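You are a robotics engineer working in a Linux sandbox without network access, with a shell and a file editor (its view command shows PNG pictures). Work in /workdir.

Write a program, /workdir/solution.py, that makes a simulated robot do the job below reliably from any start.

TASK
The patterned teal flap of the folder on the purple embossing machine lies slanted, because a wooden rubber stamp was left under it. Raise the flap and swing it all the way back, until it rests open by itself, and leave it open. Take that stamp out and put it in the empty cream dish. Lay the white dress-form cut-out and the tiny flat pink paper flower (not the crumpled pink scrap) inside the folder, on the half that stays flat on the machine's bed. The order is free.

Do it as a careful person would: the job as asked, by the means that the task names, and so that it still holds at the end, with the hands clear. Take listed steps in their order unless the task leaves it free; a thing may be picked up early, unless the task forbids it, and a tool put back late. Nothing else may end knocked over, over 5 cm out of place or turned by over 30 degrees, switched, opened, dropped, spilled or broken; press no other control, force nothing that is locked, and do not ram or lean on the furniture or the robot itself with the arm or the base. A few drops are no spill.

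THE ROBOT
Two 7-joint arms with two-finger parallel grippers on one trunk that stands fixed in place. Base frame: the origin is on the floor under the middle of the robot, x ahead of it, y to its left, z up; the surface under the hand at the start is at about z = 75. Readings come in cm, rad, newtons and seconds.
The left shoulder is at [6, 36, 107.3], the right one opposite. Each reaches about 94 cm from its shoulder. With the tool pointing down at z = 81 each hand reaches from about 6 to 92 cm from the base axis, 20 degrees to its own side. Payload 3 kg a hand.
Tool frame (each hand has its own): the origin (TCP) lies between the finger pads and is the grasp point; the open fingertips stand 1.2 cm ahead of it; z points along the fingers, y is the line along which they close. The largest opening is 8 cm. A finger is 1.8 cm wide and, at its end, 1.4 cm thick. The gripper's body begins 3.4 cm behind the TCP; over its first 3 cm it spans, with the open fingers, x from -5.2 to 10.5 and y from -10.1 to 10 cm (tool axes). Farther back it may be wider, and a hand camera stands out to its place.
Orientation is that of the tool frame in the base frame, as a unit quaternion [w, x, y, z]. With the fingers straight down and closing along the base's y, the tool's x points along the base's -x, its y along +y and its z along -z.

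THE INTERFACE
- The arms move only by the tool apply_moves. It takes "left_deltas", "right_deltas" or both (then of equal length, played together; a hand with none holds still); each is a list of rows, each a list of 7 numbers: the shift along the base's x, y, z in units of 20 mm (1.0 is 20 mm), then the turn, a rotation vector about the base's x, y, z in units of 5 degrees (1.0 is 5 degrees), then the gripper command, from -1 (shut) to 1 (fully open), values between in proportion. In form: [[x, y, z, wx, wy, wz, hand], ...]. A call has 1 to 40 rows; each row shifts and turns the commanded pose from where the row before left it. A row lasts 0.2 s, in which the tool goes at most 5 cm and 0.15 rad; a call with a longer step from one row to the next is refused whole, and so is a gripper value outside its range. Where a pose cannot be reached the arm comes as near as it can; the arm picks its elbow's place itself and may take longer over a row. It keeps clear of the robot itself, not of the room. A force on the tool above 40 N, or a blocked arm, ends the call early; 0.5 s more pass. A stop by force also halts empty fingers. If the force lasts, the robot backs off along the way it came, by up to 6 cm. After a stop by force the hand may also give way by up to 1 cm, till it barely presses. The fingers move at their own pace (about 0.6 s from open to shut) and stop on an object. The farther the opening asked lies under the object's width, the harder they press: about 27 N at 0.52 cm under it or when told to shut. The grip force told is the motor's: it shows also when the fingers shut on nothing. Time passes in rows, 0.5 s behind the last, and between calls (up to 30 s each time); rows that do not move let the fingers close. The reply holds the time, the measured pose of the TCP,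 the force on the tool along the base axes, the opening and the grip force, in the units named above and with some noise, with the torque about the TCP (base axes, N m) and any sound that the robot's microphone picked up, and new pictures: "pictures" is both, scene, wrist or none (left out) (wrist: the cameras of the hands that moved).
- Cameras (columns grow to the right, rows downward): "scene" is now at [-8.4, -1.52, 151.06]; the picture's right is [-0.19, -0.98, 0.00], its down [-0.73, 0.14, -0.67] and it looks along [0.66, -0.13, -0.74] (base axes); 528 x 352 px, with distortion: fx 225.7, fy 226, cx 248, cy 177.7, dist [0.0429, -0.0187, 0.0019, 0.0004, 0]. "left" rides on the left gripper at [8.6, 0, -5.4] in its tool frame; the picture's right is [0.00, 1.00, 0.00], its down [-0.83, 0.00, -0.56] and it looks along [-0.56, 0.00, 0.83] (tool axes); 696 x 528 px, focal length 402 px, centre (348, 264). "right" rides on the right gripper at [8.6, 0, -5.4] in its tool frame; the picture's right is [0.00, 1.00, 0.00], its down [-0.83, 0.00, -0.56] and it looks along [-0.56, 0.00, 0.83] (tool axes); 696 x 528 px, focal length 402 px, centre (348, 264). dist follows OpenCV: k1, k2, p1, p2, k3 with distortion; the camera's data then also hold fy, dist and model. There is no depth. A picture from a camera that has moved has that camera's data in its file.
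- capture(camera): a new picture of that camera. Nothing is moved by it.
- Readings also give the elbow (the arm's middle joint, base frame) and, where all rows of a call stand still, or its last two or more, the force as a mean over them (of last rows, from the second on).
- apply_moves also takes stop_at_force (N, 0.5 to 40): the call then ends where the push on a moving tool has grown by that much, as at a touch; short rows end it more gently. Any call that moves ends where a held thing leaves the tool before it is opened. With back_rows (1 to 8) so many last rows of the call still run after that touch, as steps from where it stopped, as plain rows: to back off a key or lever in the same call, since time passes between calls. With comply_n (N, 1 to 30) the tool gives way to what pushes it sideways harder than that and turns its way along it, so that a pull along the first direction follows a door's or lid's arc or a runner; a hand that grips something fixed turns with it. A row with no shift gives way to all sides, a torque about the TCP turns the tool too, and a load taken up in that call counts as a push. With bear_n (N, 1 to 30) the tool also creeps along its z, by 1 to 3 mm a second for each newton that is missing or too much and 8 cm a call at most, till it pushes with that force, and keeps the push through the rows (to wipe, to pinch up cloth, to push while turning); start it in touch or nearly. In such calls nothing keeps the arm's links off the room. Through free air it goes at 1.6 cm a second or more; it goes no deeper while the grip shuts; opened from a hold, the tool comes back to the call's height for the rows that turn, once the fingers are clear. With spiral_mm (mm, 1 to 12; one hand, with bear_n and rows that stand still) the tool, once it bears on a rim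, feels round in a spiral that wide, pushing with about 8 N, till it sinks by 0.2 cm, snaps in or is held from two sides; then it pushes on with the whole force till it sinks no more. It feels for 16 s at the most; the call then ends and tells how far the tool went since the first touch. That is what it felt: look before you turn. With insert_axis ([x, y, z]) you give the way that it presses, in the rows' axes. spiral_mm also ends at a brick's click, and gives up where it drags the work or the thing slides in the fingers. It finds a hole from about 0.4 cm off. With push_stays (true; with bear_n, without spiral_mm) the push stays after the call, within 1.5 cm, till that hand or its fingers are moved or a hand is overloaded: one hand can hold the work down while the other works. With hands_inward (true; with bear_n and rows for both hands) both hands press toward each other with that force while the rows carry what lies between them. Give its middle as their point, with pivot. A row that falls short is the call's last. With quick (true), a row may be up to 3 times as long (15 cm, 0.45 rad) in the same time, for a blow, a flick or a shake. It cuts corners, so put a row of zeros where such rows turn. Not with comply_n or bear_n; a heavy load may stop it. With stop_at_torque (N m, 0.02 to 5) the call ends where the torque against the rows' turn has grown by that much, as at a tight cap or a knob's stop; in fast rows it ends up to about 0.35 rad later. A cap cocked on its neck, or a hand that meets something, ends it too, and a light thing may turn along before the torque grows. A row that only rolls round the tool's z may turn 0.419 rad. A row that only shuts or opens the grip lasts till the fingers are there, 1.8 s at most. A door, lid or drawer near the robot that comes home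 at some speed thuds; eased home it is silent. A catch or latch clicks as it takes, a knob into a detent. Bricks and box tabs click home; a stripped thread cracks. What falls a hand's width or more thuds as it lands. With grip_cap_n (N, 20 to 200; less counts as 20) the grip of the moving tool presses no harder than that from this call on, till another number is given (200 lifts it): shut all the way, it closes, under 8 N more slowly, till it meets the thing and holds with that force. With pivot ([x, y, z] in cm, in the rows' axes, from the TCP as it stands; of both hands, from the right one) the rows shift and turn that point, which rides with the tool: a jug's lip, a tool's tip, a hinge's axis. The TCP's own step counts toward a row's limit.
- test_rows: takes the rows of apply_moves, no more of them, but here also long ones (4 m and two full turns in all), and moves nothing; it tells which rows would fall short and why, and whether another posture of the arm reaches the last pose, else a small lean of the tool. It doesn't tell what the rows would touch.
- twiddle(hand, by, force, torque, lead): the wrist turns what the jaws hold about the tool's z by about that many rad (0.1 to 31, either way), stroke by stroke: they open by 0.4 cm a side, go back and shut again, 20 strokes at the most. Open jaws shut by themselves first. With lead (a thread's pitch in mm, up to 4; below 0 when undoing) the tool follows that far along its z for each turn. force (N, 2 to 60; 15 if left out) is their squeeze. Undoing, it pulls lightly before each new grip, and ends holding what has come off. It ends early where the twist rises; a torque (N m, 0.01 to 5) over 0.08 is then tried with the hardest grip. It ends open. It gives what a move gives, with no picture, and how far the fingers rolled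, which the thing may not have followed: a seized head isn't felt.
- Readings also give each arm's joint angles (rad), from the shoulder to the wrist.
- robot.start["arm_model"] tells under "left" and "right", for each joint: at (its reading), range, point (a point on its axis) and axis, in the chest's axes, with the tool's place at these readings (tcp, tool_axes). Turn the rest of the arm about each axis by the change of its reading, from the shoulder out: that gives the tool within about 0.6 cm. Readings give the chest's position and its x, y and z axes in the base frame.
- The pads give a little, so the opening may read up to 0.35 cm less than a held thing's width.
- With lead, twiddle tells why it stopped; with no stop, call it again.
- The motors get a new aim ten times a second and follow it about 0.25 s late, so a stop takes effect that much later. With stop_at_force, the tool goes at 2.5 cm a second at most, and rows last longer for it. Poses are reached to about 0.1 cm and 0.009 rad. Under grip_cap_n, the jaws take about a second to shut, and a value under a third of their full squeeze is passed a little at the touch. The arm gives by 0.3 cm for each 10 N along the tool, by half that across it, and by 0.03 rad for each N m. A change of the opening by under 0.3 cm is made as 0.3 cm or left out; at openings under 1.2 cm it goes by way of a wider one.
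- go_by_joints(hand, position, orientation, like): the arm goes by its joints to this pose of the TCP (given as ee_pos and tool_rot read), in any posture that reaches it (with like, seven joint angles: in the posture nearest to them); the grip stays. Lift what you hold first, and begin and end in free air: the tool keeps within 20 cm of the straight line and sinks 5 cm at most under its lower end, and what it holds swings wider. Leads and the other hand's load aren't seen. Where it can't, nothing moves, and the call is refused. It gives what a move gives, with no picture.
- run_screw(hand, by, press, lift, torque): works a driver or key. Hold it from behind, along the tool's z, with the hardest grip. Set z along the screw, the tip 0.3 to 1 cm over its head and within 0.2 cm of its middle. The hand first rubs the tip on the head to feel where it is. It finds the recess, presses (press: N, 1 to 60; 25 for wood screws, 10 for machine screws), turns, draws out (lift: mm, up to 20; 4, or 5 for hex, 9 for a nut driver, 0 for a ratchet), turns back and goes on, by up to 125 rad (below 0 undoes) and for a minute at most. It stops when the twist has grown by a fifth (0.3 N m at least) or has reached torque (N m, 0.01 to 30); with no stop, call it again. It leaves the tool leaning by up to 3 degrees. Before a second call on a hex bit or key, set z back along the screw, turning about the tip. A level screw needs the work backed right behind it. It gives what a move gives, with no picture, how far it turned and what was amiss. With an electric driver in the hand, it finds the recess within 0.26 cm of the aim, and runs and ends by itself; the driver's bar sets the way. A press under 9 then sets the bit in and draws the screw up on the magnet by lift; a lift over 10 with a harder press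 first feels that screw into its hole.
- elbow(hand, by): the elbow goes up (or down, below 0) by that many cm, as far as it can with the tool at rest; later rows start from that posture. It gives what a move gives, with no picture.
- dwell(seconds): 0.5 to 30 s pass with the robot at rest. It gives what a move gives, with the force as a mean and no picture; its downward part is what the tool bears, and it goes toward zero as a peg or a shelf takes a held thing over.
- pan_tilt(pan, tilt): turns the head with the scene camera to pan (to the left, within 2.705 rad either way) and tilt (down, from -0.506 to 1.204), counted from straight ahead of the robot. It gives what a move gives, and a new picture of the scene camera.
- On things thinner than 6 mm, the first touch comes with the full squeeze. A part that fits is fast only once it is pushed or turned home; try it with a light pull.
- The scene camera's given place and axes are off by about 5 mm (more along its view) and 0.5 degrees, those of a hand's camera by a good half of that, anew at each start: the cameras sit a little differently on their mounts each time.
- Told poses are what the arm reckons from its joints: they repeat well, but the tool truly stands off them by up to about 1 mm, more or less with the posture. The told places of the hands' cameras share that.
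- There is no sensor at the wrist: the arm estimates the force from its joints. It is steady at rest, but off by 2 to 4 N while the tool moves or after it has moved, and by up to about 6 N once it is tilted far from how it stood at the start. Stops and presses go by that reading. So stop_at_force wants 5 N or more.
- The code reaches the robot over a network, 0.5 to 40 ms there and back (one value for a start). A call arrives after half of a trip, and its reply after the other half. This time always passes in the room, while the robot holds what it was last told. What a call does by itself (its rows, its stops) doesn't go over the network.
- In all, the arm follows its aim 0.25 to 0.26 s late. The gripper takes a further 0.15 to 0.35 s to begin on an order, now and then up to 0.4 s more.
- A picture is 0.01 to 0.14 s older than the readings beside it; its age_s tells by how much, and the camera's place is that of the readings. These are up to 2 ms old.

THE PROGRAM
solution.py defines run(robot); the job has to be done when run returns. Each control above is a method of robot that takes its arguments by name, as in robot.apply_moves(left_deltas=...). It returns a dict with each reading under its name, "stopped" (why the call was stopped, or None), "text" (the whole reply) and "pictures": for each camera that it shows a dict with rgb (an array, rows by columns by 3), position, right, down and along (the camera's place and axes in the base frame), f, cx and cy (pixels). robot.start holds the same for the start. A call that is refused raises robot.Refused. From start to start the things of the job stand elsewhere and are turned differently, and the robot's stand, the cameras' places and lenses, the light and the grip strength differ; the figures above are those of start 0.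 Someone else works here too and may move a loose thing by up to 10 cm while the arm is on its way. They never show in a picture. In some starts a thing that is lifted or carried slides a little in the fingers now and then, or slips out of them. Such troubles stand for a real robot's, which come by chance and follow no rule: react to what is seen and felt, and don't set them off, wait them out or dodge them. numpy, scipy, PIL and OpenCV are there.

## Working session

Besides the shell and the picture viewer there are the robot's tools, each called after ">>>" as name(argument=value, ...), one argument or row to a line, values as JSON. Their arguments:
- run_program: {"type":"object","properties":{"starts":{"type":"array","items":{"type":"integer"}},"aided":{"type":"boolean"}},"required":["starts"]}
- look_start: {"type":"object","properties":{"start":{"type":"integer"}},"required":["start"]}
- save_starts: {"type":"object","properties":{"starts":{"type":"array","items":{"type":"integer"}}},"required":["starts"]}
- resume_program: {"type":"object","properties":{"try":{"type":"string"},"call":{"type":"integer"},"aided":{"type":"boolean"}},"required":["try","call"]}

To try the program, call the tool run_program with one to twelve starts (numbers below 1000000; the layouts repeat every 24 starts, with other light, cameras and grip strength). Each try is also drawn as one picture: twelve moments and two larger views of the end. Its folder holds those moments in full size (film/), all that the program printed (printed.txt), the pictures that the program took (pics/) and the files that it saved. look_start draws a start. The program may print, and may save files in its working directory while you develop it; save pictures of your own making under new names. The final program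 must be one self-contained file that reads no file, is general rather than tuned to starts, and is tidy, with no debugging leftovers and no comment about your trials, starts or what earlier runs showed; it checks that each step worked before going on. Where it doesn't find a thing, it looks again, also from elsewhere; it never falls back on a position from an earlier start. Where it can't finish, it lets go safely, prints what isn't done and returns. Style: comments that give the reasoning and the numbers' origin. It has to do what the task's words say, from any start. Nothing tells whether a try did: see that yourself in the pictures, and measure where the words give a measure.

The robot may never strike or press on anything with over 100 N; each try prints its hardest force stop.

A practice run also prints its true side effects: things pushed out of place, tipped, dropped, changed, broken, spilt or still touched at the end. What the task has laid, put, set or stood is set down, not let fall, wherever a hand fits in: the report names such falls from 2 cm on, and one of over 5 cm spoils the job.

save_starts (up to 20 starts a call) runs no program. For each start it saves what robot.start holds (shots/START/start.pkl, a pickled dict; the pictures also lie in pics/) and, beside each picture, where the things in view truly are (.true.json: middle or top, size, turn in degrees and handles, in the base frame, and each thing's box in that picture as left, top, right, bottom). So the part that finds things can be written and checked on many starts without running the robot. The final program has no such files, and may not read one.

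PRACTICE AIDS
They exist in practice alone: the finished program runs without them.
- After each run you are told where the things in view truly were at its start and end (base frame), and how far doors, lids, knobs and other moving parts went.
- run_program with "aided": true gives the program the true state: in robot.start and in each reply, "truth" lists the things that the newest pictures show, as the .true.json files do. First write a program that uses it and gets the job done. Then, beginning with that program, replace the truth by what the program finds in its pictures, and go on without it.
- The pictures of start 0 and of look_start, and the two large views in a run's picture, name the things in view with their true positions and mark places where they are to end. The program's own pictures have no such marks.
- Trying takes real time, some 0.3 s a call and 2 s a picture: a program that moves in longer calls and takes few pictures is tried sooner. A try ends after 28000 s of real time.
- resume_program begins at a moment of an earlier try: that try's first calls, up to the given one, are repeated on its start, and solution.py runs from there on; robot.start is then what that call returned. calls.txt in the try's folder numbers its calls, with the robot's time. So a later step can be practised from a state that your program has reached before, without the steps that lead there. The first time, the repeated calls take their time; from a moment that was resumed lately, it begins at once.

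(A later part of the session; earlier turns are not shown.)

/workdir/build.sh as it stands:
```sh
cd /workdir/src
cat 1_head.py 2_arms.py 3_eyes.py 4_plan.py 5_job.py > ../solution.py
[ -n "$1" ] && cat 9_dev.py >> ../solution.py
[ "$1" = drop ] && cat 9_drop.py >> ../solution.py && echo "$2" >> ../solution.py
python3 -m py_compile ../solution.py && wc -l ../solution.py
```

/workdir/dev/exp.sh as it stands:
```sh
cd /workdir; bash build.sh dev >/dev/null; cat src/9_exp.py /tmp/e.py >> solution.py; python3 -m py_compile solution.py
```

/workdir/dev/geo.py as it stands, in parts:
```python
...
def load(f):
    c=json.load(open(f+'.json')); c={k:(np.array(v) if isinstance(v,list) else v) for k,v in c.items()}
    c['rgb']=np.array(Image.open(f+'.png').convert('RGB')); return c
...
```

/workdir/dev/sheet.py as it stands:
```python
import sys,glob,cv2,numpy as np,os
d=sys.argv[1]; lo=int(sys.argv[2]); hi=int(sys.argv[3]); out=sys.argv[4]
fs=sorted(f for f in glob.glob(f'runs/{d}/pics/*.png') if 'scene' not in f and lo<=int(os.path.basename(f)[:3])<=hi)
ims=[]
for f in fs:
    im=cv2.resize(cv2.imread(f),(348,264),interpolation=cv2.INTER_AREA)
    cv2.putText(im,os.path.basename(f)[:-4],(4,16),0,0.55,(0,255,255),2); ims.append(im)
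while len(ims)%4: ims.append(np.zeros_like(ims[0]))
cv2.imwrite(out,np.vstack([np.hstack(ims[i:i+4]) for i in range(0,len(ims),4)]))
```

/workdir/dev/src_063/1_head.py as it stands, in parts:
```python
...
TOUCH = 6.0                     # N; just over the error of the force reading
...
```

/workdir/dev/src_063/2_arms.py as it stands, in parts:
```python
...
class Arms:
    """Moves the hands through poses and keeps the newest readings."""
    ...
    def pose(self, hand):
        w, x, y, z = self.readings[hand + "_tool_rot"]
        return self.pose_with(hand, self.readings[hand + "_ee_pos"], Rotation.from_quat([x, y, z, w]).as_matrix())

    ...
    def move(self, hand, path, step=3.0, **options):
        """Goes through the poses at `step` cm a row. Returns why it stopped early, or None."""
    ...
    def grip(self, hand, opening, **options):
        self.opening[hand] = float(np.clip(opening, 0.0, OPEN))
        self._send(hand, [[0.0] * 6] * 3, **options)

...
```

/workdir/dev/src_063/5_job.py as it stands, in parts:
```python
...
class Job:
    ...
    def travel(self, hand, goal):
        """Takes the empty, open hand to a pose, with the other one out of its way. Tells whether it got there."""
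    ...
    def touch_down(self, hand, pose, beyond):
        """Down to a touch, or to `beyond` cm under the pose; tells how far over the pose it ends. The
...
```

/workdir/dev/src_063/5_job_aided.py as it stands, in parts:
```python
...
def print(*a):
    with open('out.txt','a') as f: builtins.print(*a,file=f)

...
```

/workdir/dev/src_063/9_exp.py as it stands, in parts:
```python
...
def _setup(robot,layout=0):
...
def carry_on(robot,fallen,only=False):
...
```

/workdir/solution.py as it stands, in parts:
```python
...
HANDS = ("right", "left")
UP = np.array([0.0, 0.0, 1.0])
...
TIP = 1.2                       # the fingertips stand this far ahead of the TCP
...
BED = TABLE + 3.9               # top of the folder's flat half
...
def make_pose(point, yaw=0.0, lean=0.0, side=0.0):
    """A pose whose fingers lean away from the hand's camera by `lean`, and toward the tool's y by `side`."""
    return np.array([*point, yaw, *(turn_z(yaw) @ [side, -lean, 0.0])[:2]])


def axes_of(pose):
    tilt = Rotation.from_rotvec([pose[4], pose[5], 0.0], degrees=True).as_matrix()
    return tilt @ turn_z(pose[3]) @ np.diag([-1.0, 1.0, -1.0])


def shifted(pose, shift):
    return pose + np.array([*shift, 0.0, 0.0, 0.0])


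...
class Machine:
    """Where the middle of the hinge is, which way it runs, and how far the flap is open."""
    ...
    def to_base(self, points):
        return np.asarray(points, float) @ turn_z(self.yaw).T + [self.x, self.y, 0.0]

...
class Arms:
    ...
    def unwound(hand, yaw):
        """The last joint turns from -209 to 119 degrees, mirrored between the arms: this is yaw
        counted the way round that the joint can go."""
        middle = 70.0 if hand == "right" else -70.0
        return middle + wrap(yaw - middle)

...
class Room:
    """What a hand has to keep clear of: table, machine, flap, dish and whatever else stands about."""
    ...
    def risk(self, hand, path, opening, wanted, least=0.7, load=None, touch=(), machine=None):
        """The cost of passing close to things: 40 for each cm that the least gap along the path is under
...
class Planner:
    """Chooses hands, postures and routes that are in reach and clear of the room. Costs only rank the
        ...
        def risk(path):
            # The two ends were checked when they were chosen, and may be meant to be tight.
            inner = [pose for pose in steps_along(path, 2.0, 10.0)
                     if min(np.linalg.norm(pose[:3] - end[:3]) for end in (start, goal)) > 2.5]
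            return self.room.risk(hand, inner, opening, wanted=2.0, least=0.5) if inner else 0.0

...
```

```bash
cd /workdir; for s in 162 165 170; do echo "== $s"; awk '{printf "%s", ($4=="capture")?"C":($4=="apply_moves"?".":"J")}' runs/064_start$s/calls.txt; echo; ls runs/064_start$s/pics | grep png | grep -v ^000 | tr '\n' ' ' | sed 's/.png//g; s/_right/r/g; s/_left/l/g'; echo; done; python3 dev/sheet.py 064_start162 75 165 dev/s162a.png;  python3 dev/sheet.py 064_start162 166 300 dev/s162b.png; ls runs/064_start162/film
```

```text
== 162
..C.C.C.............C.C.C.C........C......C.C.C............C.C.C.C................C.C.C.C..............C.C.C..........C.C.C..........C.C.C..........C.C.C............C.C.C.C...........C.C.C.
003r 006r 008r 026r 029r 031r 034r 046r 055r 057r 059r 076r 078r 080r 083r 103r 105r 107r 110r 127r 129r 131r 144r 146r 149r 162r 164r 166r 179r 181r 183r 198r 200r 202r 205r 217r 220r 222r 
== 165
..C.C.C.............C.C.C.C........C......C.C.C.C..C..C.C.C.C.C.C............C.C.C.C.C.C..............C.C.C.C.C.C.............C.C.C.C.C.
004r 006r 008r 026r 029r 031r 034r 045r 054r 056r 058r 061r 065l 069r 071r 073r 076r 079r 081r 097r 099r 101r 104r 106r 109r 126r 128r 130r 133r 135r 138r 153r 155r 157r 160r 162r 
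== 170
..C.C.C.............C.C.C.C........C......C.C.C............C.C.C.C..............C.C.C.C.............C.C.C.C................C.C.C.
003r 006r 008r 026r 029r 031r 034r 045r 054r 057r 059r 076r 078r 080r 083r 100r 103r 105r 108r 124r 126r 128r 131r 150r 152r 154r 
00_0s.png
01_27s.png
02_48s.png
03_89s.png
04_116s.png
05_139s.png
06_184s.png
07_227s.png
08_283s.png
09_363s.png
10_438s.png
11_507s.png
```

View /workdir/dev/s162a.png

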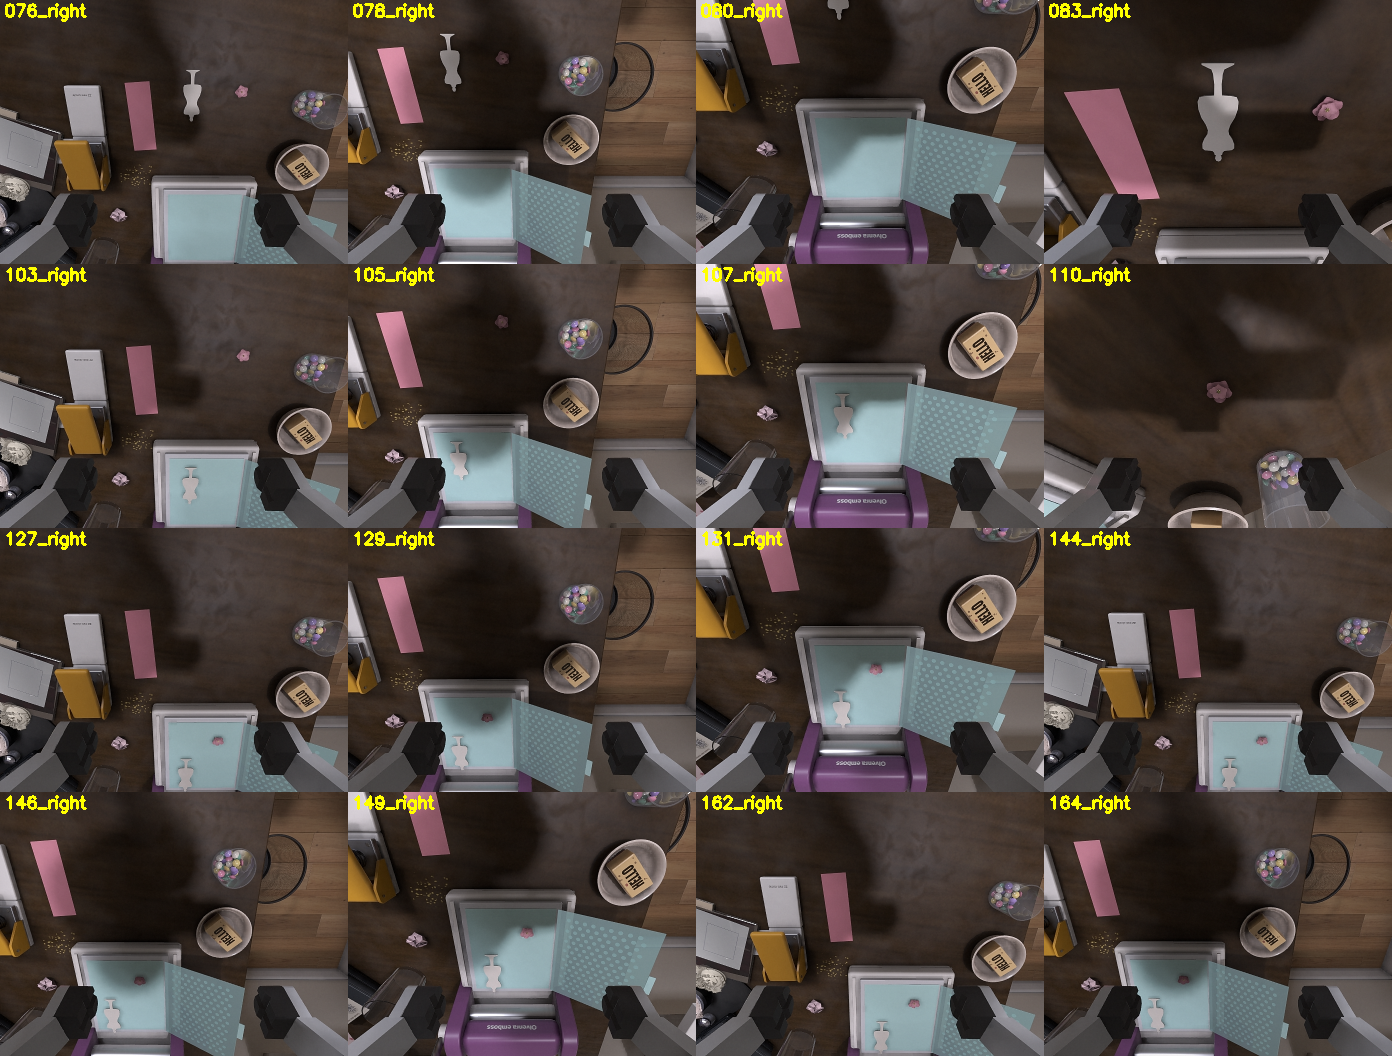

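View /workdir/dev/s162b.png

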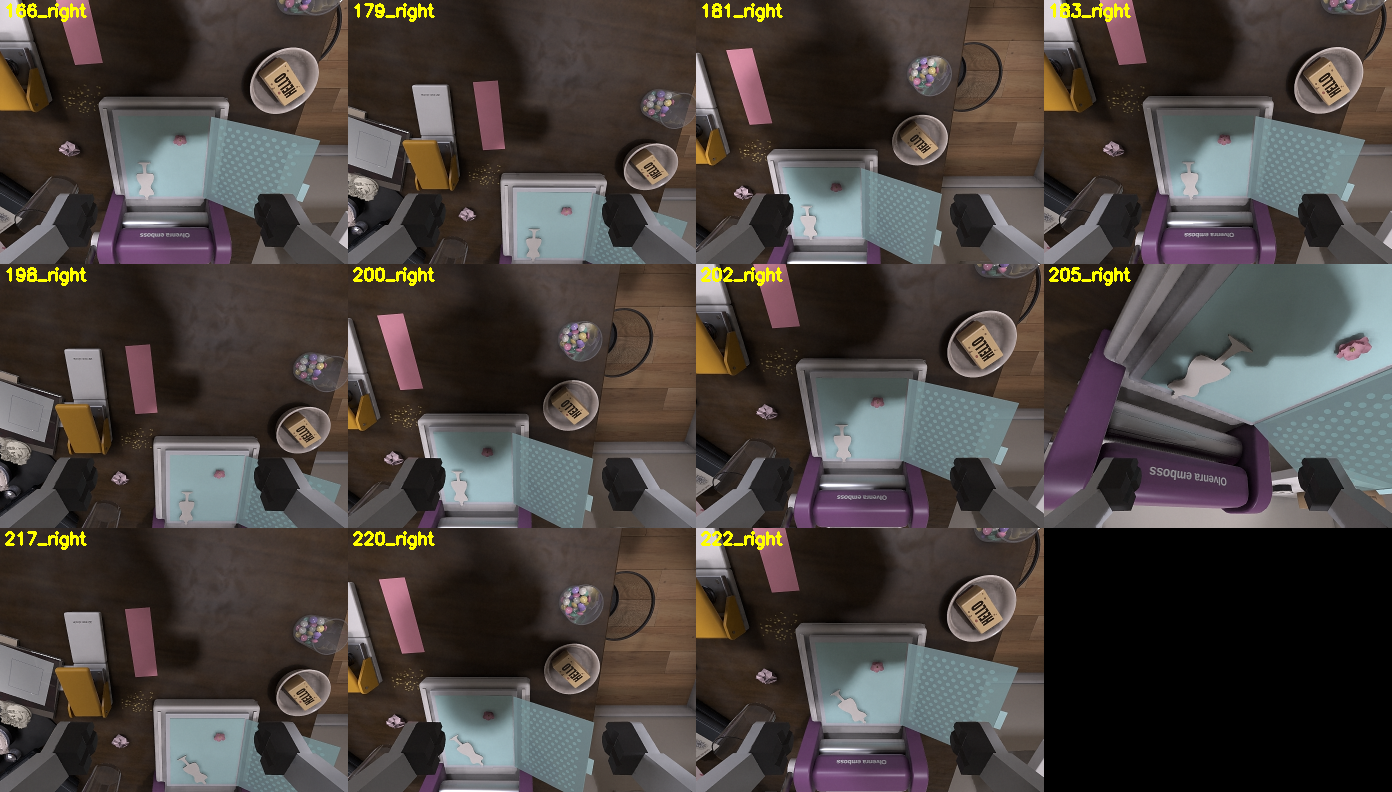

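```bash
cd /workdir; cat src/9_exp.py src/9_dev.py; cat dev/log.sh; sed -n 86,122p runs/064_start162/calls.txt | tr '\n' ';'
```

```text
# ======== experiments from a resumed moment
def _setup(robot,layout=0):
    st=pickle.load(open(f'/workdir/shots/{layout}/start.pkl','rb')); r=robot.dwell(seconds=0.5)
    class R: start=dict(st,**{'chest position':r['chest position']})
    job=Job(R); job.arms.robot=job.eyes.robot=robot; job.eyes.mount_errors={h:[] for h in HANDS}
    job.arms.readings=r; _J[:]=[job.arms]
    for h in HANDS: job.arms.opening[h]=r[h+'_grip_width'] if r[h+'_grip_width']<7.9 else OPEN
    t={t['name']:t for c in ('scene','left','right') for t in robot.capture(camera=c)['truth']}
    lid=t['embossing folder lid']
    job.room.machine=Machine(*lid['pivot'][:2],0.,lid['now'])
    if 'bead dish' in t: job.room.dish=np.array(t['bead dish']['centre'][:2])
    job.t=t
    return job
def carry_on(robot,fallen,only=False):
    job=_setup(robot)
    if job.room.dish is None: job.room.dish=np.array([68.3,19.9])
    for n in fallen:
        job.fallen.add(n); job.last_held[n]=np.array(job.t[_N[n]]['centre'])+(2,1,2) if _N[n] in job.t else job.room.machine.to_base([-10,-6,80])
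    if job.room.machine.flap>120 and 'stamp' not in fallen: job.stamp=Thing('stamp',np.array([*job.room.dish,76.2]),0,LOOKS['stamp'].size,.5)
    try:
        job.survey()
        while step := job.next_step():
            step(); job.survey()
            if only and fallen[0]=='stamp' and job.stamp and job.room.in_dish(job.stamp) and abs(job.stamp.pitch)<25: break
        print('DONE',dict(job.tries))
    except (GiveUp,robot.Refused) as e: print('GAVE UP',e,dict(job.tries))
    job.let_go()
def tru(job,name,hand='right'):
    r=job.arms.robot.capture(camera=hand)
    return next((t for t in r['truth'] if t['name']==_N[name]),None)
def show(job,tag,name='flower',hand='right'):
    t=tru(job,name,hand); p=job.arms.pose(hand); r=job.arms.readings
    _print(tag,'z %.2f w %.2f gf %.1f F'%(p[2],job.arms.width(hand),r[hand+'_grasp_force']),r[hand+'_contact_force'],t and ((np.array(t['centre'])-p[:3])@axes_of(p),t['centre'][2],t['yaw'],t['tilt']),(r['stopped'] or '')[:40]); return t


# ======== dev logging
import builtins,pickle,time
np.set_printoptions(precision=2,suppress=True,linewidth=200)
_T={}; _LOG=[]; _J=[]
_N={'stamp':'rubber stamp','form':'chipboard dress form','flower':'paper flower','dish':'bead dish'}
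def say(*a):
    with open('out.txt','a') as f: builtins.print('%.0f'%(_J[0].readings['time'] if _J else 0),*a,file=f)
_print=print
def print(*a): say(*a); _print(*a)
_view=Eyes.view
def _look(self,hand,load=None):
    import sys
    _J[:]=[self.arms]
    r=self.robot.capture(camera=hand); p=dict(r['pictures'][hand]); p.pop('rgb')
    for t in r.get('truth') or []:
        o=_T.get(t['name'])
        if o and t['name'] in _N.values() and np.linalg.norm(np.subtract(t['centre'],o['centre']))>0.25: say('   true move',t['name'],o['centre'],'->',t['centre'],t.get('yaw'),t.get('tilt'))
        _T[t['name']]=t
    _LOG.append(dict(tag=sys._getframe(1).f_code.co_name,cam=hand,pic=p,truth=r.get('truth'),width=self.arms.width(hand),pose=self.arms.pose(hand),load=load,machine=self.room.machine and vars(self.room.machine).copy(),dish=self.room.dish))
    pickle.dump(_LOG,open('log.pkl','wb'))
    return self.view(hand,r['pictures'][hand],load)
Eyes.look=_look
_sight=sightings; _FITS=[]
def sightings(*a):
    for f in _sight(*a): _FITS.append(f); yield f
_find=Eyes.find
def _f(self,name,views):
    _FITS.clear(); th=_find(self,name,views); t=_T.get(_N[name]); best=max([f[0] for f in _FITS],default=0)
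    rival=max([f[0] for f in _FITS if th is not None and np.linalg.norm(f[1][:2]-th.foot[:2])>4],default=0); err=''
    if th and t:
        c=np.array([*t['centre'][:2],t['foot_top_z'][0]])+(turn_z(t['yaw']+90)@[.5,0,0] if name=='form' else 0); err=th.foot-c
        if np.linalg.norm(err[:2])>.6: err='%s ERR'%err
    say('  find',name,len(views),'pic',len(_LOG)-1,'fit %.2f rival %.2f'%(best,rival),th and (th.foot,th.yaw),err); return th
Eyes.find=_f
_fm=fit_machine
def fit_machine(views,guess,fixed):
    m,q=_fm(views,guess,fixed); t=_T.get('embossing folder lid')
    say('  machine',np.array([m.x,m.y,m.yaw,m.flap,q]),t and np.array([m.x-t['pivot'][0],m.y-t['pivot'][1],m.flap-t['now']])); return m,q
_mv=Arms.move
def _m(self,hand,path,step=3.0,**o):
    st=_mv(self,hand,path,step,**o); off=self.pose(hand)-path[-1]
    if st and 'as much as was asked' in st: say('  touch',hand,self.pose(hand)[:3],'F',self.readings[hand+'_contact_force'])
    elif st or np.linalg.norm(off[:3])>.4 or np.abs(off[3:]).max()>2: say('  MOVE',hand,st and st[:100],'off',off)
    return st
Arms.move=_m
def _wrapm(cls,name,show):
    f=getattr(cls,name)
    def g(self,*a,**k):
        t=time.process_time(); r=f(self,*a,**k); say(name,show(self,a,r),'cpu %.0f'%(time.process_time()-t)); return r
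    setattr(cls,name,g)
_wrapm(Planner,'swing',lambda s,a,r:(a[0],r and (r[0],r[2][0],r[2][-1])))
_wrapm(Planner,'fetch',lambda s,a,r:(a[0].name,a[1],s.room.machine.flap,r and (r.hand,r.pose,r.width)))
_wrapm(Job,'pick',lambda s,a,r:(r,s.arms.width(a[0].hand),s.arms.readings[a[0].hand+'_grasp_force'],s.arms.readings['stopped']))
_wrapm(Job,'set_down',lambda s,a,r:(a[1],a[3]))
_wrapm(Job,'survey',lambda s,a,r:s.room.clutter.n)
_go=Job.go
def _g(self,hand,goal):
    r=_go(self,hand,goal)
    if not r: say('  GO FAILED',hand,goal,self.arms.pose(hand))
    return r
Job.go=_g
_ff=Eyes.find_tumbled
def _ff2(self,name,views,place,reach):
    th=_ff(self,name,views,place,reach); t=_T.get(_N[name])
    say('  tumbled',name,len(views),th and ('fit %.2f'%th.fit,round(th.pitch),round(th.yaw),th.size[:2],t and th.middle()-t['centre']-(th.axes()[:,0]*.5 if name=='form' else 0)),t and (self.room.machine.to_local(t['centre']),t['yaw'],t['tilt'])); return th
Eyes.find_tumbled=_ff2
_wrapm(Planner,'drag',lambda s,a,r:(a[0].name,s.room.machine.to_local(a[0].middle()),r and (r[0],s.room.machine.to_local(r[1][:3]),r[1][3:],r[2])))
_wrapm(Job,'strip',lambda s,a,r:a[1])
_wrapm(Arms,'uncramp',lambda s,a,r:(a[0],s.readings[a[0]+'_joint angles'],s.pose(a[0])))
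_wrapm(Job,'deliver',lambda s,a,r:(a[0].hand,np.array(s.arms.readings[a[0].hand+'_joint angles'])))
grep -vE "machine|find dish|survey|find (form|flower) 3|rival 0.00 None *$|true move.*(9[0-9]|10[0-9])\.[0-9]\] [-0-9.]+ [0-9]+$" runs/$1/out.txt | awk -v t=${2:-0} '$1>=t' | sed -E 's/np.float64//g; s/array//g; s/ +/ /g; s/ cpu [0-9]$//; s/(\.[0-9]{2})[0-9]+/\1/g' | cut -c1-165 | head -${3:-30}
86 198.8 s apply_moves;87 198.8 s capture;88 214.4 s apply_moves;89 214.4 s capture;90 217.3 s apply_moves;91 220.2 s apply_moves;92 224.0 s apply_moves;93 224.7 s apply_moves;94 227.0 s apply_moves;95 228.6 s apply_moves;96 231.4 s apply_moves;97 232.1 s apply_moves;98 235.5 s apply_moves;99 236.2 s apply_moves;100 237.7 s apply_moves;101 239.2 s apply_moves;102 241.2 s apply_moves;103 244.5 s apply_moves;104 244.5 s capture;105 246.5 s apply_moves;106 246.5 s capture;107 248.3 s apply_moves;108 248.3 s capture;109 264.0 s apply_moves;110 267.9 s apply_moves;111 270.8 s apply_moves;112 274.2 s apply_moves;113 274.9 s apply_moves;114 283.4 s apply_moves;115 288.5 s apply_moves;116 290.4 s apply_moves;117 292.1 s apply_moves;118 294.7 s apply_moves;119 294.7 s capture;120 296.7 s apply_moves;121 296.7 s capture;122 298.4 s apply_moves;
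```

```bash
cd /workdir; cat > /tmp/e.py <<'E'
_mv2=Arms.move
def _m2(self,hand,path,step=3.0,**o):
    st=_mv2(self,hand,path,step,**o)
    if 'bear_n' in o or o.get('stop_at_force')==TOUCH: say('  >>',o,self.pose(hand),self.readings[hand+'_contact_force'],self.readings['text'][-300:] if 'bear_n' in o else '')
    return st
Arms.move=_m2
def run(robot): carry_on(robot,[])
E
bash dev/exp.sh
```

```text
(no output)
```

>>> resume_program(
  try="064_start162",
  call=102,
  aided=true,
)

```text
start 162: the program ran to its end; ended at 435 s after 61 calls; force stops 0; side effects: none; picture: runs/065_start162/film.png
truly, at the start (base frame, cm): embossing folder lid middle [86.1, -7.2, 81.4], turned to 20.5 degrees (shut 0.0, open 150.0); rubber stamp middle [85.9, -10.5, 80.2], turned -90.0 degrees; dish top [73.5, 8.9, 75.7], turned -88.0 degrees; chipboard dress form middle [61.8, -10.0, 75.2], turned -90.0 degrees; embossing folder top [85.9, -7.5, 78.9], turned -90.0 degrees; paper flower middle [61.0, -2.0, 75.3], turned -90.0 degrees; punch lever middle [71.8, -27.5, 80.6], turned to -0.0 degrees (shut 0.0, open 20.0); bead tub middle [63.0, 9.0, 77.8], turned -90.0 degrees; card strip middle [65.5, -18.5, 75.0], turned -86.0 degrees; circle punch middle [68.5, -29.5, 77.5], turned -90.0 degrees; bead dish middle [73.5, 8.9, 76.6], turned -88.0 degrees
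truly, at the end (base frame, cm): embossing folder lid middle [85.9, 4.9, 82.4], turned to 150.0 degrees (shut 0.0, open 150.0); rubber stamp middle [73.5, 8.8, 77.4], turned -135.0 degrees; dish top [73.5, 8.9, 75.7], turned -88.0 degrees; chipboard dress form middle [92.2, -11.9, 79.0], turned -59.0 degrees; embossing folder top [85.7, -7.5, 78.9], turned -90.0 degrees; paper flower middle [81.8, -5.1, 79.1], turned -76.0 degrees; punch lever middle [71.8, -27.5, 80.6], turned to -0.0 degrees (shut 0.0, open 20.0); card blank middle [45.0, -50.0, 75.0], turned -90.0 degrees; punch ram middle [71.5, -27.5, 78.6], slid to -0.0 (shut 0.0, open 1.6); card strip middle [65.5, -18.5, 75.0], turned -86.0 degrees; circle punch middle [68.5, -29.5, 77.5], turned -90.0 degrees; bead tub middle [63.0, 9.0, 77.8], turned -90.0 degrees; paper pad middle [66.4, -45.4, 75.2], turned -110.0 degrees; card kit pack middle [71.2, -42.9, 75.6], turned -110.0 degrees; cream rosette middle [78.6, -42.7, 76.7]; bead dish middle [73.5, 8.9, 76.6], turned -88.0 degrees
truly, parts that move: embossing folder lid turns from 0 (shut) to 150 (open) degrees: 20.5 at the start, 20.5 to 150 on the way, 150 at the end; punch lever turns from 0 (shut) to 20 (open) degrees: -0 at the start, -0 to -0 on the way, -0 at the end; embosser bed slides from 0 (shut) to 228 (open) mm: -0 at the start, -0 to -0 on the way, 0 at the end; embosser crank turns from 0 (shut) to 360 (open) degrees: -0 at the start, -0 to 0.1 on the way, 0 at the end; embosser roller turns from 0 (shut) to 360 (open) degrees: -0 at the start, -0 to -0 on the way, 0 at the end; punch ram slides from 0 (shut) to 16 (open) mm: -0 at the start, -0 to -0 on the way, -0 at the end
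GAVE UP no hand gets at the form {'form': 4}
```

```bash
cd /workdir; cut -c1-520 runs/065_start162/out.txt | grep -vE "find dish|survey" | sed -E 's/np.float64//g; s/array//g; s/ +/ /g' | head -70
```

```text
250 machine [ 86.1 -0.9 0. 150. 0.9] [0. 0. 0.]
250 find stamp 3 pic 2 fit 0.51 rival 0.21 (([73.34, 8.54, 76.2 ]), 44) [-0.16 -0.26 0.4 ]
250 find form 3 pic 2 fit 0.50 rival 0.17 (([ 90.98, -10.8 , 78.9 ]), 0) [0.08 0.1 0. ]
250 find flower 3 pic 2 fit 0.60 rival 0.14 (([81.9, -5.2, 78.9]), -4) [-0.2 0. 0. ]
250 fetch ('form', 'folder', (150.0), None) cpu 0
250 drag ('form', ([ 4.88, -9.9 , 79.05]), ('right', ([ 1.19, -9.82, 80.33]), ([ 0., 0., -20.]), ([-7.88, 1.9 , -0. ]))) cpu 1
281 touch right [ 87.3 -10.73 80.58] F [0.7, -1.2, 3.0]
281 >> {'stop_at_force': 6.0} [ 87.3 -10.73 80.58 0.12 0.02 -19.81] [0.7, -1.2, 3.0] 
296 MOVE right None off [ 0.64 -0.1 -0.25 0.12 0.25 -1.04]
296 >> {'bear_n': 8.0} [ 80.05 -8.92 80.34 -0.35 0.05 -20.85] [9.7, -4.9, 14.5] t angles: [0.572, 0.998, -0.267, 1.382, 0.147, 0.454, 0.347]
right_elbow: [33.1, -21.1, 117.8]
right joints allow a turn about the tool's z of: [2.094, -4.538]
chest position: [-0.03, 0.01, 107.29]
chest axes: [[1.0, 0.0, 0.0002], [0.0, 1.0, 0.0], [-0.0002, 0.0, 1.0]]
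head pan, tilt: [-0.113, 0.869]
297 MOVE right None off [-0.52 0.12 -0.99 0.12 0.02 0.92]
306 machine [ 86.1 -0.9 0. 151. 0.9] [0.1 0. 1. ]
306 find stamp 3 pic 5 fit 0.51 rival 0.20 (([73.42, 8.58, 76.2 ]), 44) [-0.08 -0.22 0.4 ]
306 find form 3 pic 5 fit 0.50 rival 0.17 (([ 90.9, -10.8, 78.9]), 0) [0.1 0. 0. ]
306 find flower 3 pic 5 fit 0.60 rival 0.15 (([81.9 , -5.12, 78.9 ]), -4) [-0.1 -0.02 0. ]
306 fetch ('form', 'folder', (151.0), None) cpu 0
306 drag ('form', ([ 4.8 , -9.9 , 79.05]), ('right', ([ 1.11, -9.82, 80.33]), ([ 0., 0., -20.]), ([-7.8, 1.9, -0. ]))) cpu 1
336 touch right [ 87.25 -10.71 80.64] F [0.5, -3.4, 1.9]
336 >> {'stop_at_force': 6.0} [ 87.25 -10.71 80.64 -0.12 -0.14 -19.92] [0.5, -3.4, 1.9] 
339 touch right [ 87.25 -10.7 80.64] F [0.8, -3.3, 1.8]
339 >> {'stop_at_force': 6.0} [ 87.25 -10.7 80.64 0.35 0.06 -19.92] [0.8, -3.3, 1.8] 
353 MOVE right None off [ 0.86 -0.3 -0.29 -0.12 0.21 -1.17]
353 >> {'bear_n': 8.0} [ 80.2 -9.07 80.32 -0.23 0.07 -21.09] [11.2, -4.7, 15.6] ngles: [0.571, 0.998, -0.267, 1.382, 0.148, 0.447, 0.344]
right_elbow: [33.19, -21.09, 117.71]
right joints allow a turn about the tool's z of: [2.094, -4.538]
chest position: [-0.03, 0.01, 107.29]
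chest axes: [[1.0, 0.0, 0.0002], [0.0, 1.0, 0.0], [-0.0002, 0.0, 1.0]]
head pan, tilt: [-0.113, 0.869]
355 MOVE right None off [-0.6 0.22 -1. 0. 0. 1.06]
359 true move chipboard dress form [90.3, -10.8, 79.0] -> [89.9, -10.7, 79.0] -91.0 0
363 machine [ 86.1 -0.9 0. 152. 0.89] [0.2 0. 2. ]
363 find stamp 3 pic 8 fit 0.51 rival 0.22 (([73.42, 8.62, 76.2 ]), 44) [-0.08 -0.18 0.4 ]
363 find form 3 pic 8 fit 0.53 rival 0.17 (([ 90.5 , -10.68, 78.9 ]), 0) [0.1 0.03 0. ]
363 find flower 3 pic 8 fit 0.61 rival 0.13 (([81.7 , -5.12, 78.9 ]), -4) [-0.1 -0.02 0. ]
363 fetch ('form', 'folder', (152.0), ('right', ([ 87.33, -10.99, 80. , 40. , 15.43, -18.39]), (2.8236363636363637))) cpu 1
384 find form 1 pic 9 fit 0.49 rival 0.12 (([ 90.38, -10.8 , 78.9 ]), 0) [-0.02 -0.09 0. ]
394 touch right [ 87.24 -11.09 80.36] F [0.6, -2.1, 0.8]
394 >> {'stop_at_force': 6.0} [ 87.24 -11.09 80.36 40.21 15.73 -18.46] [0.6, -2.1, 0.8] 
397 touch right [ 87.24 -11.1 80.34] F [-0.7, -3.6, 1.3]
397 >> {'stop_at_force': 6.0} [ 87.24 -11.1 80.34 39.8 15.26 -18.41] [-0.7, -3.6, 1.3] 
404 pick (False, 6.82, 0.1, None) cpu 0
409 true move chipboard dress form [89.9, -10.7, 79.0] -> [92.2, -11.9, 79.0] -59.0 0
412 machine [ 86.1 -0.9 0. 152. 0.91] [0.2 0. 2. ]
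412 find stamp 3 pic 12 fit 0.50 rival 0.21 (([73.42, 8.62, 76.2 ]), 44) [-0.08 -0.18 0.4 ]
412 find form 3 pic 12 fit 0.43 rival 0.19 (([ 92.7 , -11.56, 78.9 ]), 30) [0.07 0.08 0. ]
412 find flower 3 pic 12 fit 0.61 rival 0.15 (([81.62, -5.12, 78.9 ]), -4) [-0.18 -0.02 0. ]
412 fetch ('form', 'folder', (152.0), None) cpu 0
412 drag ('form', ([ 6.6 , -10.66, 79.05]), None) cpu 2
412 GAVE UP no hand gets at the form {'form': 4}
```

```bash
cd /workdir; bash build.sh >/dev/null; cat > dev/t_far.py <<'E'
import sys,pickle; sys.path.insert(0,'/workdir')
from solution import *
st=pickle.load(open('/workdir/shots/0/start.pkl','rb'))
class R: start=st
arms=Arms(R); room=Room(arms); plan=Planner(arms,room)
room.machine=Machine(86.1,-0.9,0.,150.); room.dish=np.array([73.5,8.9])
m=room.machine
for b in (-9.9,-6.5,-3):
  for a in (1,2,3,4,5,6):
    ok=[]
    for hand,yaw,lean in itertools.product(HANDS,range(-180,180,15),range(-45,46,5)):
        p=make_pose(m.to_base([a,b,BED+.25]),arms.unwound(hand,yaw),lean)
        ax=axes_of(p); p[:3]-=TIP*ax[:,2]-0.9*np.sign(ax[2,0])*ax[:,0]*(lean!=0)
        r=room.risk(hand,[shifted(p,7*UP),p,shifted(p,(-3,0,-.25))],0.0,wanted=1.0,least=.5,touch=('table','bed'))
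        if r<np.inf: ok.append((abs(lean),hand[0],int(p[3]),lean,round(r)))
    print(b,a,len(ok),[o[1:] for o in sorted(ok)[:6]])
E
python3 dev/t_far.py
```

```text
-9.9 1 15 [('r', 15, 20, 0), ('r', 30, 20, 0), ('r', 0, 25, 13), ('r', 150, -30, 3), ('r', 165, -30, 7), ('r', 180, -30, 5)]
-9.9 2 7 [('r', 165, -35, 0), ('r', 180, -35, 0), ('r', 195, -35, 0), ('r', 150, -40, 10), ('r', 165, -40, 10), ('r', 180, -40, 10)]
-9.9 3 6 [('r', 165, -35, 17), ('r', 180, -35, 14), ('r', 195, -35, 17), ('r', 165, -40, 10), ('r', 180, -40, 10), ('r', 195, -40, 10)]
-9.9 4 3 [('r', 165, -40, 15), ('r', 180, -40, 10), ('r', 195, -40, 15)]
-9.9 5 0 []
-9.9 6 0 []
-6.5 1 7 [('r', 0, 25, 13), ('r', 165, -30, 15), ('r', 180, -30, 5), ('r', 195, -30, 7), ('r', 180, -35, 15), ('r', 195, -35, 0)]
-6.5 2 3 [('r', 180, -35, 15), ('r', 195, -35, 0), ('r', 195, -40, 10)]
-6.5 3 3 [('r', 180, -35, 15), ('r', 195, -35, 17), ('r', 195, -40, 10)]
-6.5 4 1 [('r', 195, -40, 15)]
-6.5 5 0 []
-6.5 6 0 []
-3 1 0 []
-3 2 0 []
-3 3 0 []
-3 4 0 []
-3 5 0 []
-3 6 0 []
```

```bash
cd /workdir; cat > /tmp/e.py <<'E'
def run(robot):
    r=robot.start; _print('hand',r['right_ee_pos'],r['right_grip_width'])
    for c in ('scene','left','right'):
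        for t in robot.capture(camera=c)['truth']:
            if t['name']=='chipboard dress form': _print(c,t['centre'],t['yaw'])
E
bash dev/exp.sh
```

```text
(no output)
```

>>> resume_program(
  try="064_start162",
  call=96,
  aided=true,
)

```text
start 162: the program ran to its end; ended at 231 s after 3 calls; force stops 0; side effects: flower pink is still touched; picture: runs/066_start162/film.png
truly, at the start (base frame, cm): embossing folder lid middle [86.1, -7.2, 81.4], turned to 20.5 degrees (shut 0.0, open 150.0); rubber stamp middle [85.9, -10.5, 80.2], turned -90.0 degrees; dish top [73.5, 8.9, 75.7], turned -88.0 degrees; chipboard dress form middle [61.8, -10.0, 75.2], turned -90.0 degrees; embossing folder top [85.9, -7.5, 78.9], turned -90.0 degrees; paper flower middle [61.0, -2.0, 75.3], turned -90.0 degrees; punch lever middle [71.8, -27.5, 80.6], turned to -0.0 degrees (shut 0.0, open 20.0); bead tub middle [63.0, 9.0, 77.8], turned -90.0 degrees; card strip middle [65.5, -18.5, 75.0], turned -86.0 degrees; circle punch middle [68.5, -29.5, 77.5], turned -90.0 degrees; bead dish middle [73.5, 8.9, 76.6], turned -88.0 degrees
truly, at the end (base frame, cm): embossing folder lid middle [86.1, 4.9, 82.4], turned to 150.0 degrees (shut 0.0, open 150.0); rubber stamp middle [73.5, 8.8, 77.4], turned -135.0 degrees; dish top [73.5, 8.9, 75.7], turned -88.0 degrees; chipboard dress form middle [84.1, -10.3, 79.0], turned -90.0 degrees; embossing folder top [85.9, -7.5, 78.9], turned -90.0 degrees; paper flower middle [82.1, -5.2, 80.6], turned -75.0 degrees; embosser bed middle [86.1, -7.5, 78.5], slid to 0.0 (shut 0.0, open 22.8); embossing machine middle [97.5, -7.5, 81.3], turned -90.0 degrees; embosser roller middle [98.5, -7.5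, 80.9], turned to 0.0 degrees (shut 0.0, open 360.0); bead dish middle [73.5, 8.9, 76.6], turned -88.0 degrees; crumpled paper scrap middle [85.4, -23.8, 76.0]; card strip middle [65.5, -18.5, 75.0], turned -86.0 degrees; embosser crank middle [98.5, -20.2, 87.7], turned to 0.0 degrees (shut 0.0, open 360.0); bead tub middle [63.0, 9.0, 77.8], turned -90.0 degrees; punch lever middle [71.8, -27.5, 80.6], turned to -0.0 degrees (shut 0.0, open 20.0); punch ram middle [71.5, -27.5, 78.6], slid to -0.0 (shut 0.0, open 1.6)
truly, parts that move: embossing folder lid turns from 0 (shut) to 150 (open) degrees: 20.5 at the start, 20.5 to 150 on the way, 150 at the end; punch lever turns from 0 (shut) to 20 (open) degrees: -0 at the start, -0 to -0 on the way, -0 at the end; embosser bed slides from 0 (shut) to 228 (open) mm: -0 at the start, -0 to -0 on the way, 0 at the end; embosser crank turns from 0 (shut) to 360 (open) degrees: -0 at the start, -0 to -0 on the way, 0 at the end; embosser roller turns from 0 (shut) to 360 (open) degrees: -0 at the start, -0 to -0 on the way, 0 at the end; punch ram slides from 0 (shut) to 16 (open) mm: -0 at the start, -0 to -0 on the way, -0 at the end
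hand [81.76, -5.35, 81.63] 1.77
scene [84.1, -10.3, 79.0] -90.0
left [84.1, -10.3, 79.0] -90.0
right [84.1, -10.3, 79.0] -90.0
```

```bash
cd /workdir; cat > /tmp/e.py <<'E'
def run(robot):
    r=robot.start; _print('hand',r['right_ee_pos'],r['right_grip_width'],r['right_tool_rot'])
    for t in robot.capture(camera='left')['truth']:
        if t['name']=='chipboard dress form': _print(t['centre'],t['yaw'])
E
bash dev/exp.sh
```

```text
(no output)
```

>>> resume_program(
  try="064_start162",
  call=100,
  aided=true,
)

```text
start 162: the program ran to its end; ended at 238 s after 1 calls; force stops 0; side effects: embosser bed is still touched; picture: runs/067_start162/film.png
truly, at the start (base frame, cm): embossing folder lid middle [86.1, -7.2, 81.4], turned to 20.5 degrees (shut 0.0, open 150.0); rubber stamp middle [85.9, -10.5, 80.2], turned -90.0 degrees; dish top [73.5, 8.9, 75.7], turned -88.0 degrees; chipboard dress form middle [61.8, -10.0, 75.2], turned -90.0 degrees; embossing folder top [85.9, -7.5, 78.9], turned -90.0 degrees; paper flower middle [61.0, -2.0, 75.3], turned -90.0 degrees; punch lever middle [71.8, -27.5, 80.6], turned to -0.0 degrees (shut 0.0, open 20.0); bead tub middle [63.0, 9.0, 77.8], turned -90.0 degrees; card strip middle [65.5, -18.5, 75.0], turned -86.0 degrees; circle punch middle [68.5, -29.5, 77.5], turned -90.0 degrees; bead dish middle [73.5, 8.9, 76.6], turned -88.0 degrees
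truly, at the end (base frame, cm): embossing folder lid middle [86.1, 4.9, 82.4], turned to 150.0 degrees (shut 0.0, open 150.0); rubber stamp middle [73.5, 8.8, 77.4], turned -135.0 degrees; dish top [73.5, 8.9, 75.7], turned -88.0 degrees; chipboard dress form middle [84.1, -10.3, 79.0], turned -90.0 degrees; embossing folder top [85.9, -7.5, 78.9], turned -90.0 degrees; paper flower middle [82.1, -5.2, 79.1], turned -75.0 degrees; embosser bed middle [86.1, -7.5, 78.5], slid to 0.0 (shut 0.0, open 22.8); embossing machine middle [97.5, -7.5, 81.3], turned -90.0 degrees; embosser roller middle [98.5, -7.5, 80.9], turned to 0.0 degrees (shut 0.0, open 360.0); bead dish middle [73.5, 8.9, 76.6], turned -88.0 degrees; crumpled paper scrap middle [85.4, -23.8, 76.0]; card strip middle [65.5, -18.5, 75.0], turned -86.0 degrees; embosser crank middle [98.5, -20.2, 87.7], turned to 0.0 degrees (shut 0.0, open 360.0); bead tub middle [63.0, 9.0, 77.8], turned -90.0 degrees; punch lever middle [71.8, -27.5, 80.6], turned to -0.0 degrees (shut 0.0, open 20.0); punch ram middle [71.5, -27.5, 78.6], slid to -0.0 (shut 0.0, open 1.6)
truly, parts that move: embossing folder lid turns from 0 (shut) to 150 (open) degrees: 20.5 at the start, 20.5 to 150 on the way, 150 at the end; punch lever turns from 0 (shut) to 20 (open) degrees: -0 at the start, -0 to -0 on the way, -0 at the end; embosser bed slides from 0 (shut) to 228 (open) mm: 0 at the start, 0 to 0 on the way, 0 at the end; embosser roller turns from 0 (shut) to 360 (open) degrees: 0 at the start, 0 to 0 on the way, 0 at the end; embosser crank turns from 0 (shut) to 360 (open) degrees: 0 at the start, 0 to 0 on the way, 0 at the end; punch ram slides from 0 (shut) to 16 (open) mm: -0 at the start, -0 to -0 on the way, -0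 at the end
hand [81.79, -5.35, 80.45] 2.79 [0.081, -0.499, 0.863, -0.01]
```

```bash
cd /workdir; cat > /tmp/e.py <<'E'
def run(robot):
    job=_setup(robot); arms=job.arms; m=job.room.machine; h='right'
    job.room.dish=np.array([73.5,8.9])
    def st(tag):
        r=arms.readings; tr={t['name']:t for t in robot.capture(camera='left')['truth']}
        f=tr.get(_N['form']); l=tr.get('embossing folder lid')
        _print(tag,arms.pose(h)[:3],r[h+'_contact_force'],f and (f['centre'],f['yaw']),l and l['pivot'])
    p=make_pose(m.to_base([2.8,-9.9,BED+.25]),180.,-35.)
    ax=axes_of(p); p[:3]-=TIP*ax[:,2]-0.9*np.sign(ax[2,0])*ax[:,0]
    _print(p, job.travel(h,shifted(p,7*UP)))
    arms.grip(h,0.0); st('hover')
    job.touch_down(h,p,1.0); st('touch')
    arms.move(h,[shifted(arms.pose(h),-0.1*UP)]); st('press')
    for k in range(4):
        arms.move(h,[shifted(arms.pose(h),(-1.0,0,0))],step=.25); st('drag')
    arms.move(h,[shifted(arms.pose(h),7*UP)],step=1.0); st('up')
E
bash dev/exp.sh
```

```text
(no output)
```

>>> resume_program(
  try="064_start162",
  call=102,
  aided=true,
)

```text
start 162: the program ran to its end; ended at 267 s after 23 calls; force stops 0; side effects: none; picture: runs/068_start162/film.png
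truly, at the start (base frame, cm): embossing folder lid middle [86.1, -7.2, 81.4], turned to 20.5 degrees (shut 0.0, open 150.0); rubber stamp middle [85.9, -10.5, 80.2], turned -90.0 degrees; dish top [73.5, 8.9, 75.7], turned -88.0 degrees; chipboard dress form middle [61.8, -10.0, 75.2], turned -90.0 degrees; embossing folder top [85.9, -7.5, 78.9], turned -90.0 degrees; paper flower middle [61.0, -2.0, 75.3], turned -90.0 degrees; punch lever middle [71.8, -27.5, 80.6], turned to -0.0 degrees (shut 0.0, open 20.0); bead tub middle [63.0, 9.0, 77.8], turned -90.0 degrees; card strip middle [65.5, -18.5, 75.0], turned -86.0 degrees; circle punch middle [68.5, -29.5, 77.5], turned -90.0 degrees; bead dish middle [73.5, 8.9, 76.6], turned -88.0 degrees
truly, at the end (base frame, cm): embossing folder lid middle [86.1, 4.9, 82.4], turned to 150.0 degrees (shut 0.0, open 150.0); rubber stamp middle [73.5, 8.8, 77.4], turned -135.0 degrees; dish top [73.5, 8.9, 75.7], turned -88.0 degrees; chipboard dress form middle [90.4, -10.9, 79.0], turned -90.0 degrees; embossing folder top [85.9, -7.5, 78.9], turned -90.0 degrees; paper flower middle [82.1, -5.2, 79.1], turned -75.0 degrees; embosser bed middle [86.1, -7.5, 78.5], slid to -0.0 (shut 0.0, open 22.8); embosser roller middle [98.5, -7.5, 80.9], turned to -0.0 degrees (shut 0.0, open 360.0); embossing machine middle [97.5, -7.5, 81.3], turned -90.0 degrees; embosser crank middle [98.5, -20.2, 87.7], turned to -0.0 degrees (shut 0.0, open 360.0); crumpled paper scrap middle [85.4, -23.8, 76.0]; rinse glass middle [95.0, -28.0, 79.3], turned -90.0 degrees; punch lever middle [71.8, -27.5, 80.6], turned to -0.0 degrees (shut 0.0, open 20.0); punch ram middle [71.5, -27.5, 78.6], slid to -0.0 (shut 0.0, open 1.6); card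 strip middle [65.5, -18.5, 75.0], turned -86.0 degrees; circle punch middle [68.5, -29.5, 77.5], turned -90.0 degrees
truly, parts that move: embossing folder lid turns from 0 (shut) to 150 (open) degrees: 20.5 at the start, 20.5 to 150 on the way, 150 at the end; punch lever turns from 0 (shut) to 20 (open) degrees: -0 at the start, -0 to -0 on the way, -0 at the end; embosser bed slides from 0 (shut) to 228 (open) mm: 0 at the start, 0 to 0 on the way, -0 at the end; embosser roller turns from 0 (shut) to 360 (open) degrees: 0 at the start, 0 to 0 on the way, -0 at the end; punch ram slides from 0 (shut) to 16 (open) mm: -0 at the start, -0 to -0 on the way, -0 at the end; embosser crank turns from 0 (shut) to 360 (open) degrees: 0 at the start, 0 to 0 on the way, -0 at the end
[ 88.95 -10.8   80.65 180.    -0.   -35.  ] True
hover [ 89.01 -10.9   87.68] [0.9, -2.7, 2.1] ([90.4, -10.9, 79.0], -90.0) [86.1, -0.9, 79.0]
touch [ 88.91 -10.85  80.83] [1.2, -2.5, 1.9] ([90.4, -10.9, 79.0], -90.0) [86.1, -0.9, 79.0]
press [ 88.94 -10.89  80.71] [1.4, -2.9, 2.5] ([90.4, -10.9, 79.0], -90.0) [86.1, -0.9, 79.0]
drag [ 88.01 -10.85  80.7 ] [1.8, -3.2, 2.1] ([90.4, -10.9, 79.0], -90.0) [86.1, -0.9, 79.0]
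drag [ 86.95 -10.85  80.71] [2.0, -2.8, 1.8] ([90.4, -10.9, 79.0], -90.0) [86.1, -0.9, 79.0]
drag [ 85.99 -10.78  80.72] [2.8, -3.0, 1.6] ([90.4, -10.9, 79.0], -90.0) [86.1, -0.9, 79.0]
drag [ 84.95 -10.91  80.66] [3.4, -3.3, 2.0] ([90.4, -10.9, 79.0], -90.0) [86.1, -0.9, 79.0]
up [ 84.97 -10.88  87.67] [2.0, -2.1, 0.6] ([90.4, -10.9, 79.0], -90.0) [86.1, -0.9, 79.0]
```

```bash
cd /workdir; sed -i 's/-0.1\*UP/-0.35*UP/' /tmp/e.py; bash dev/exp.sh
```

```text
(no output)
```

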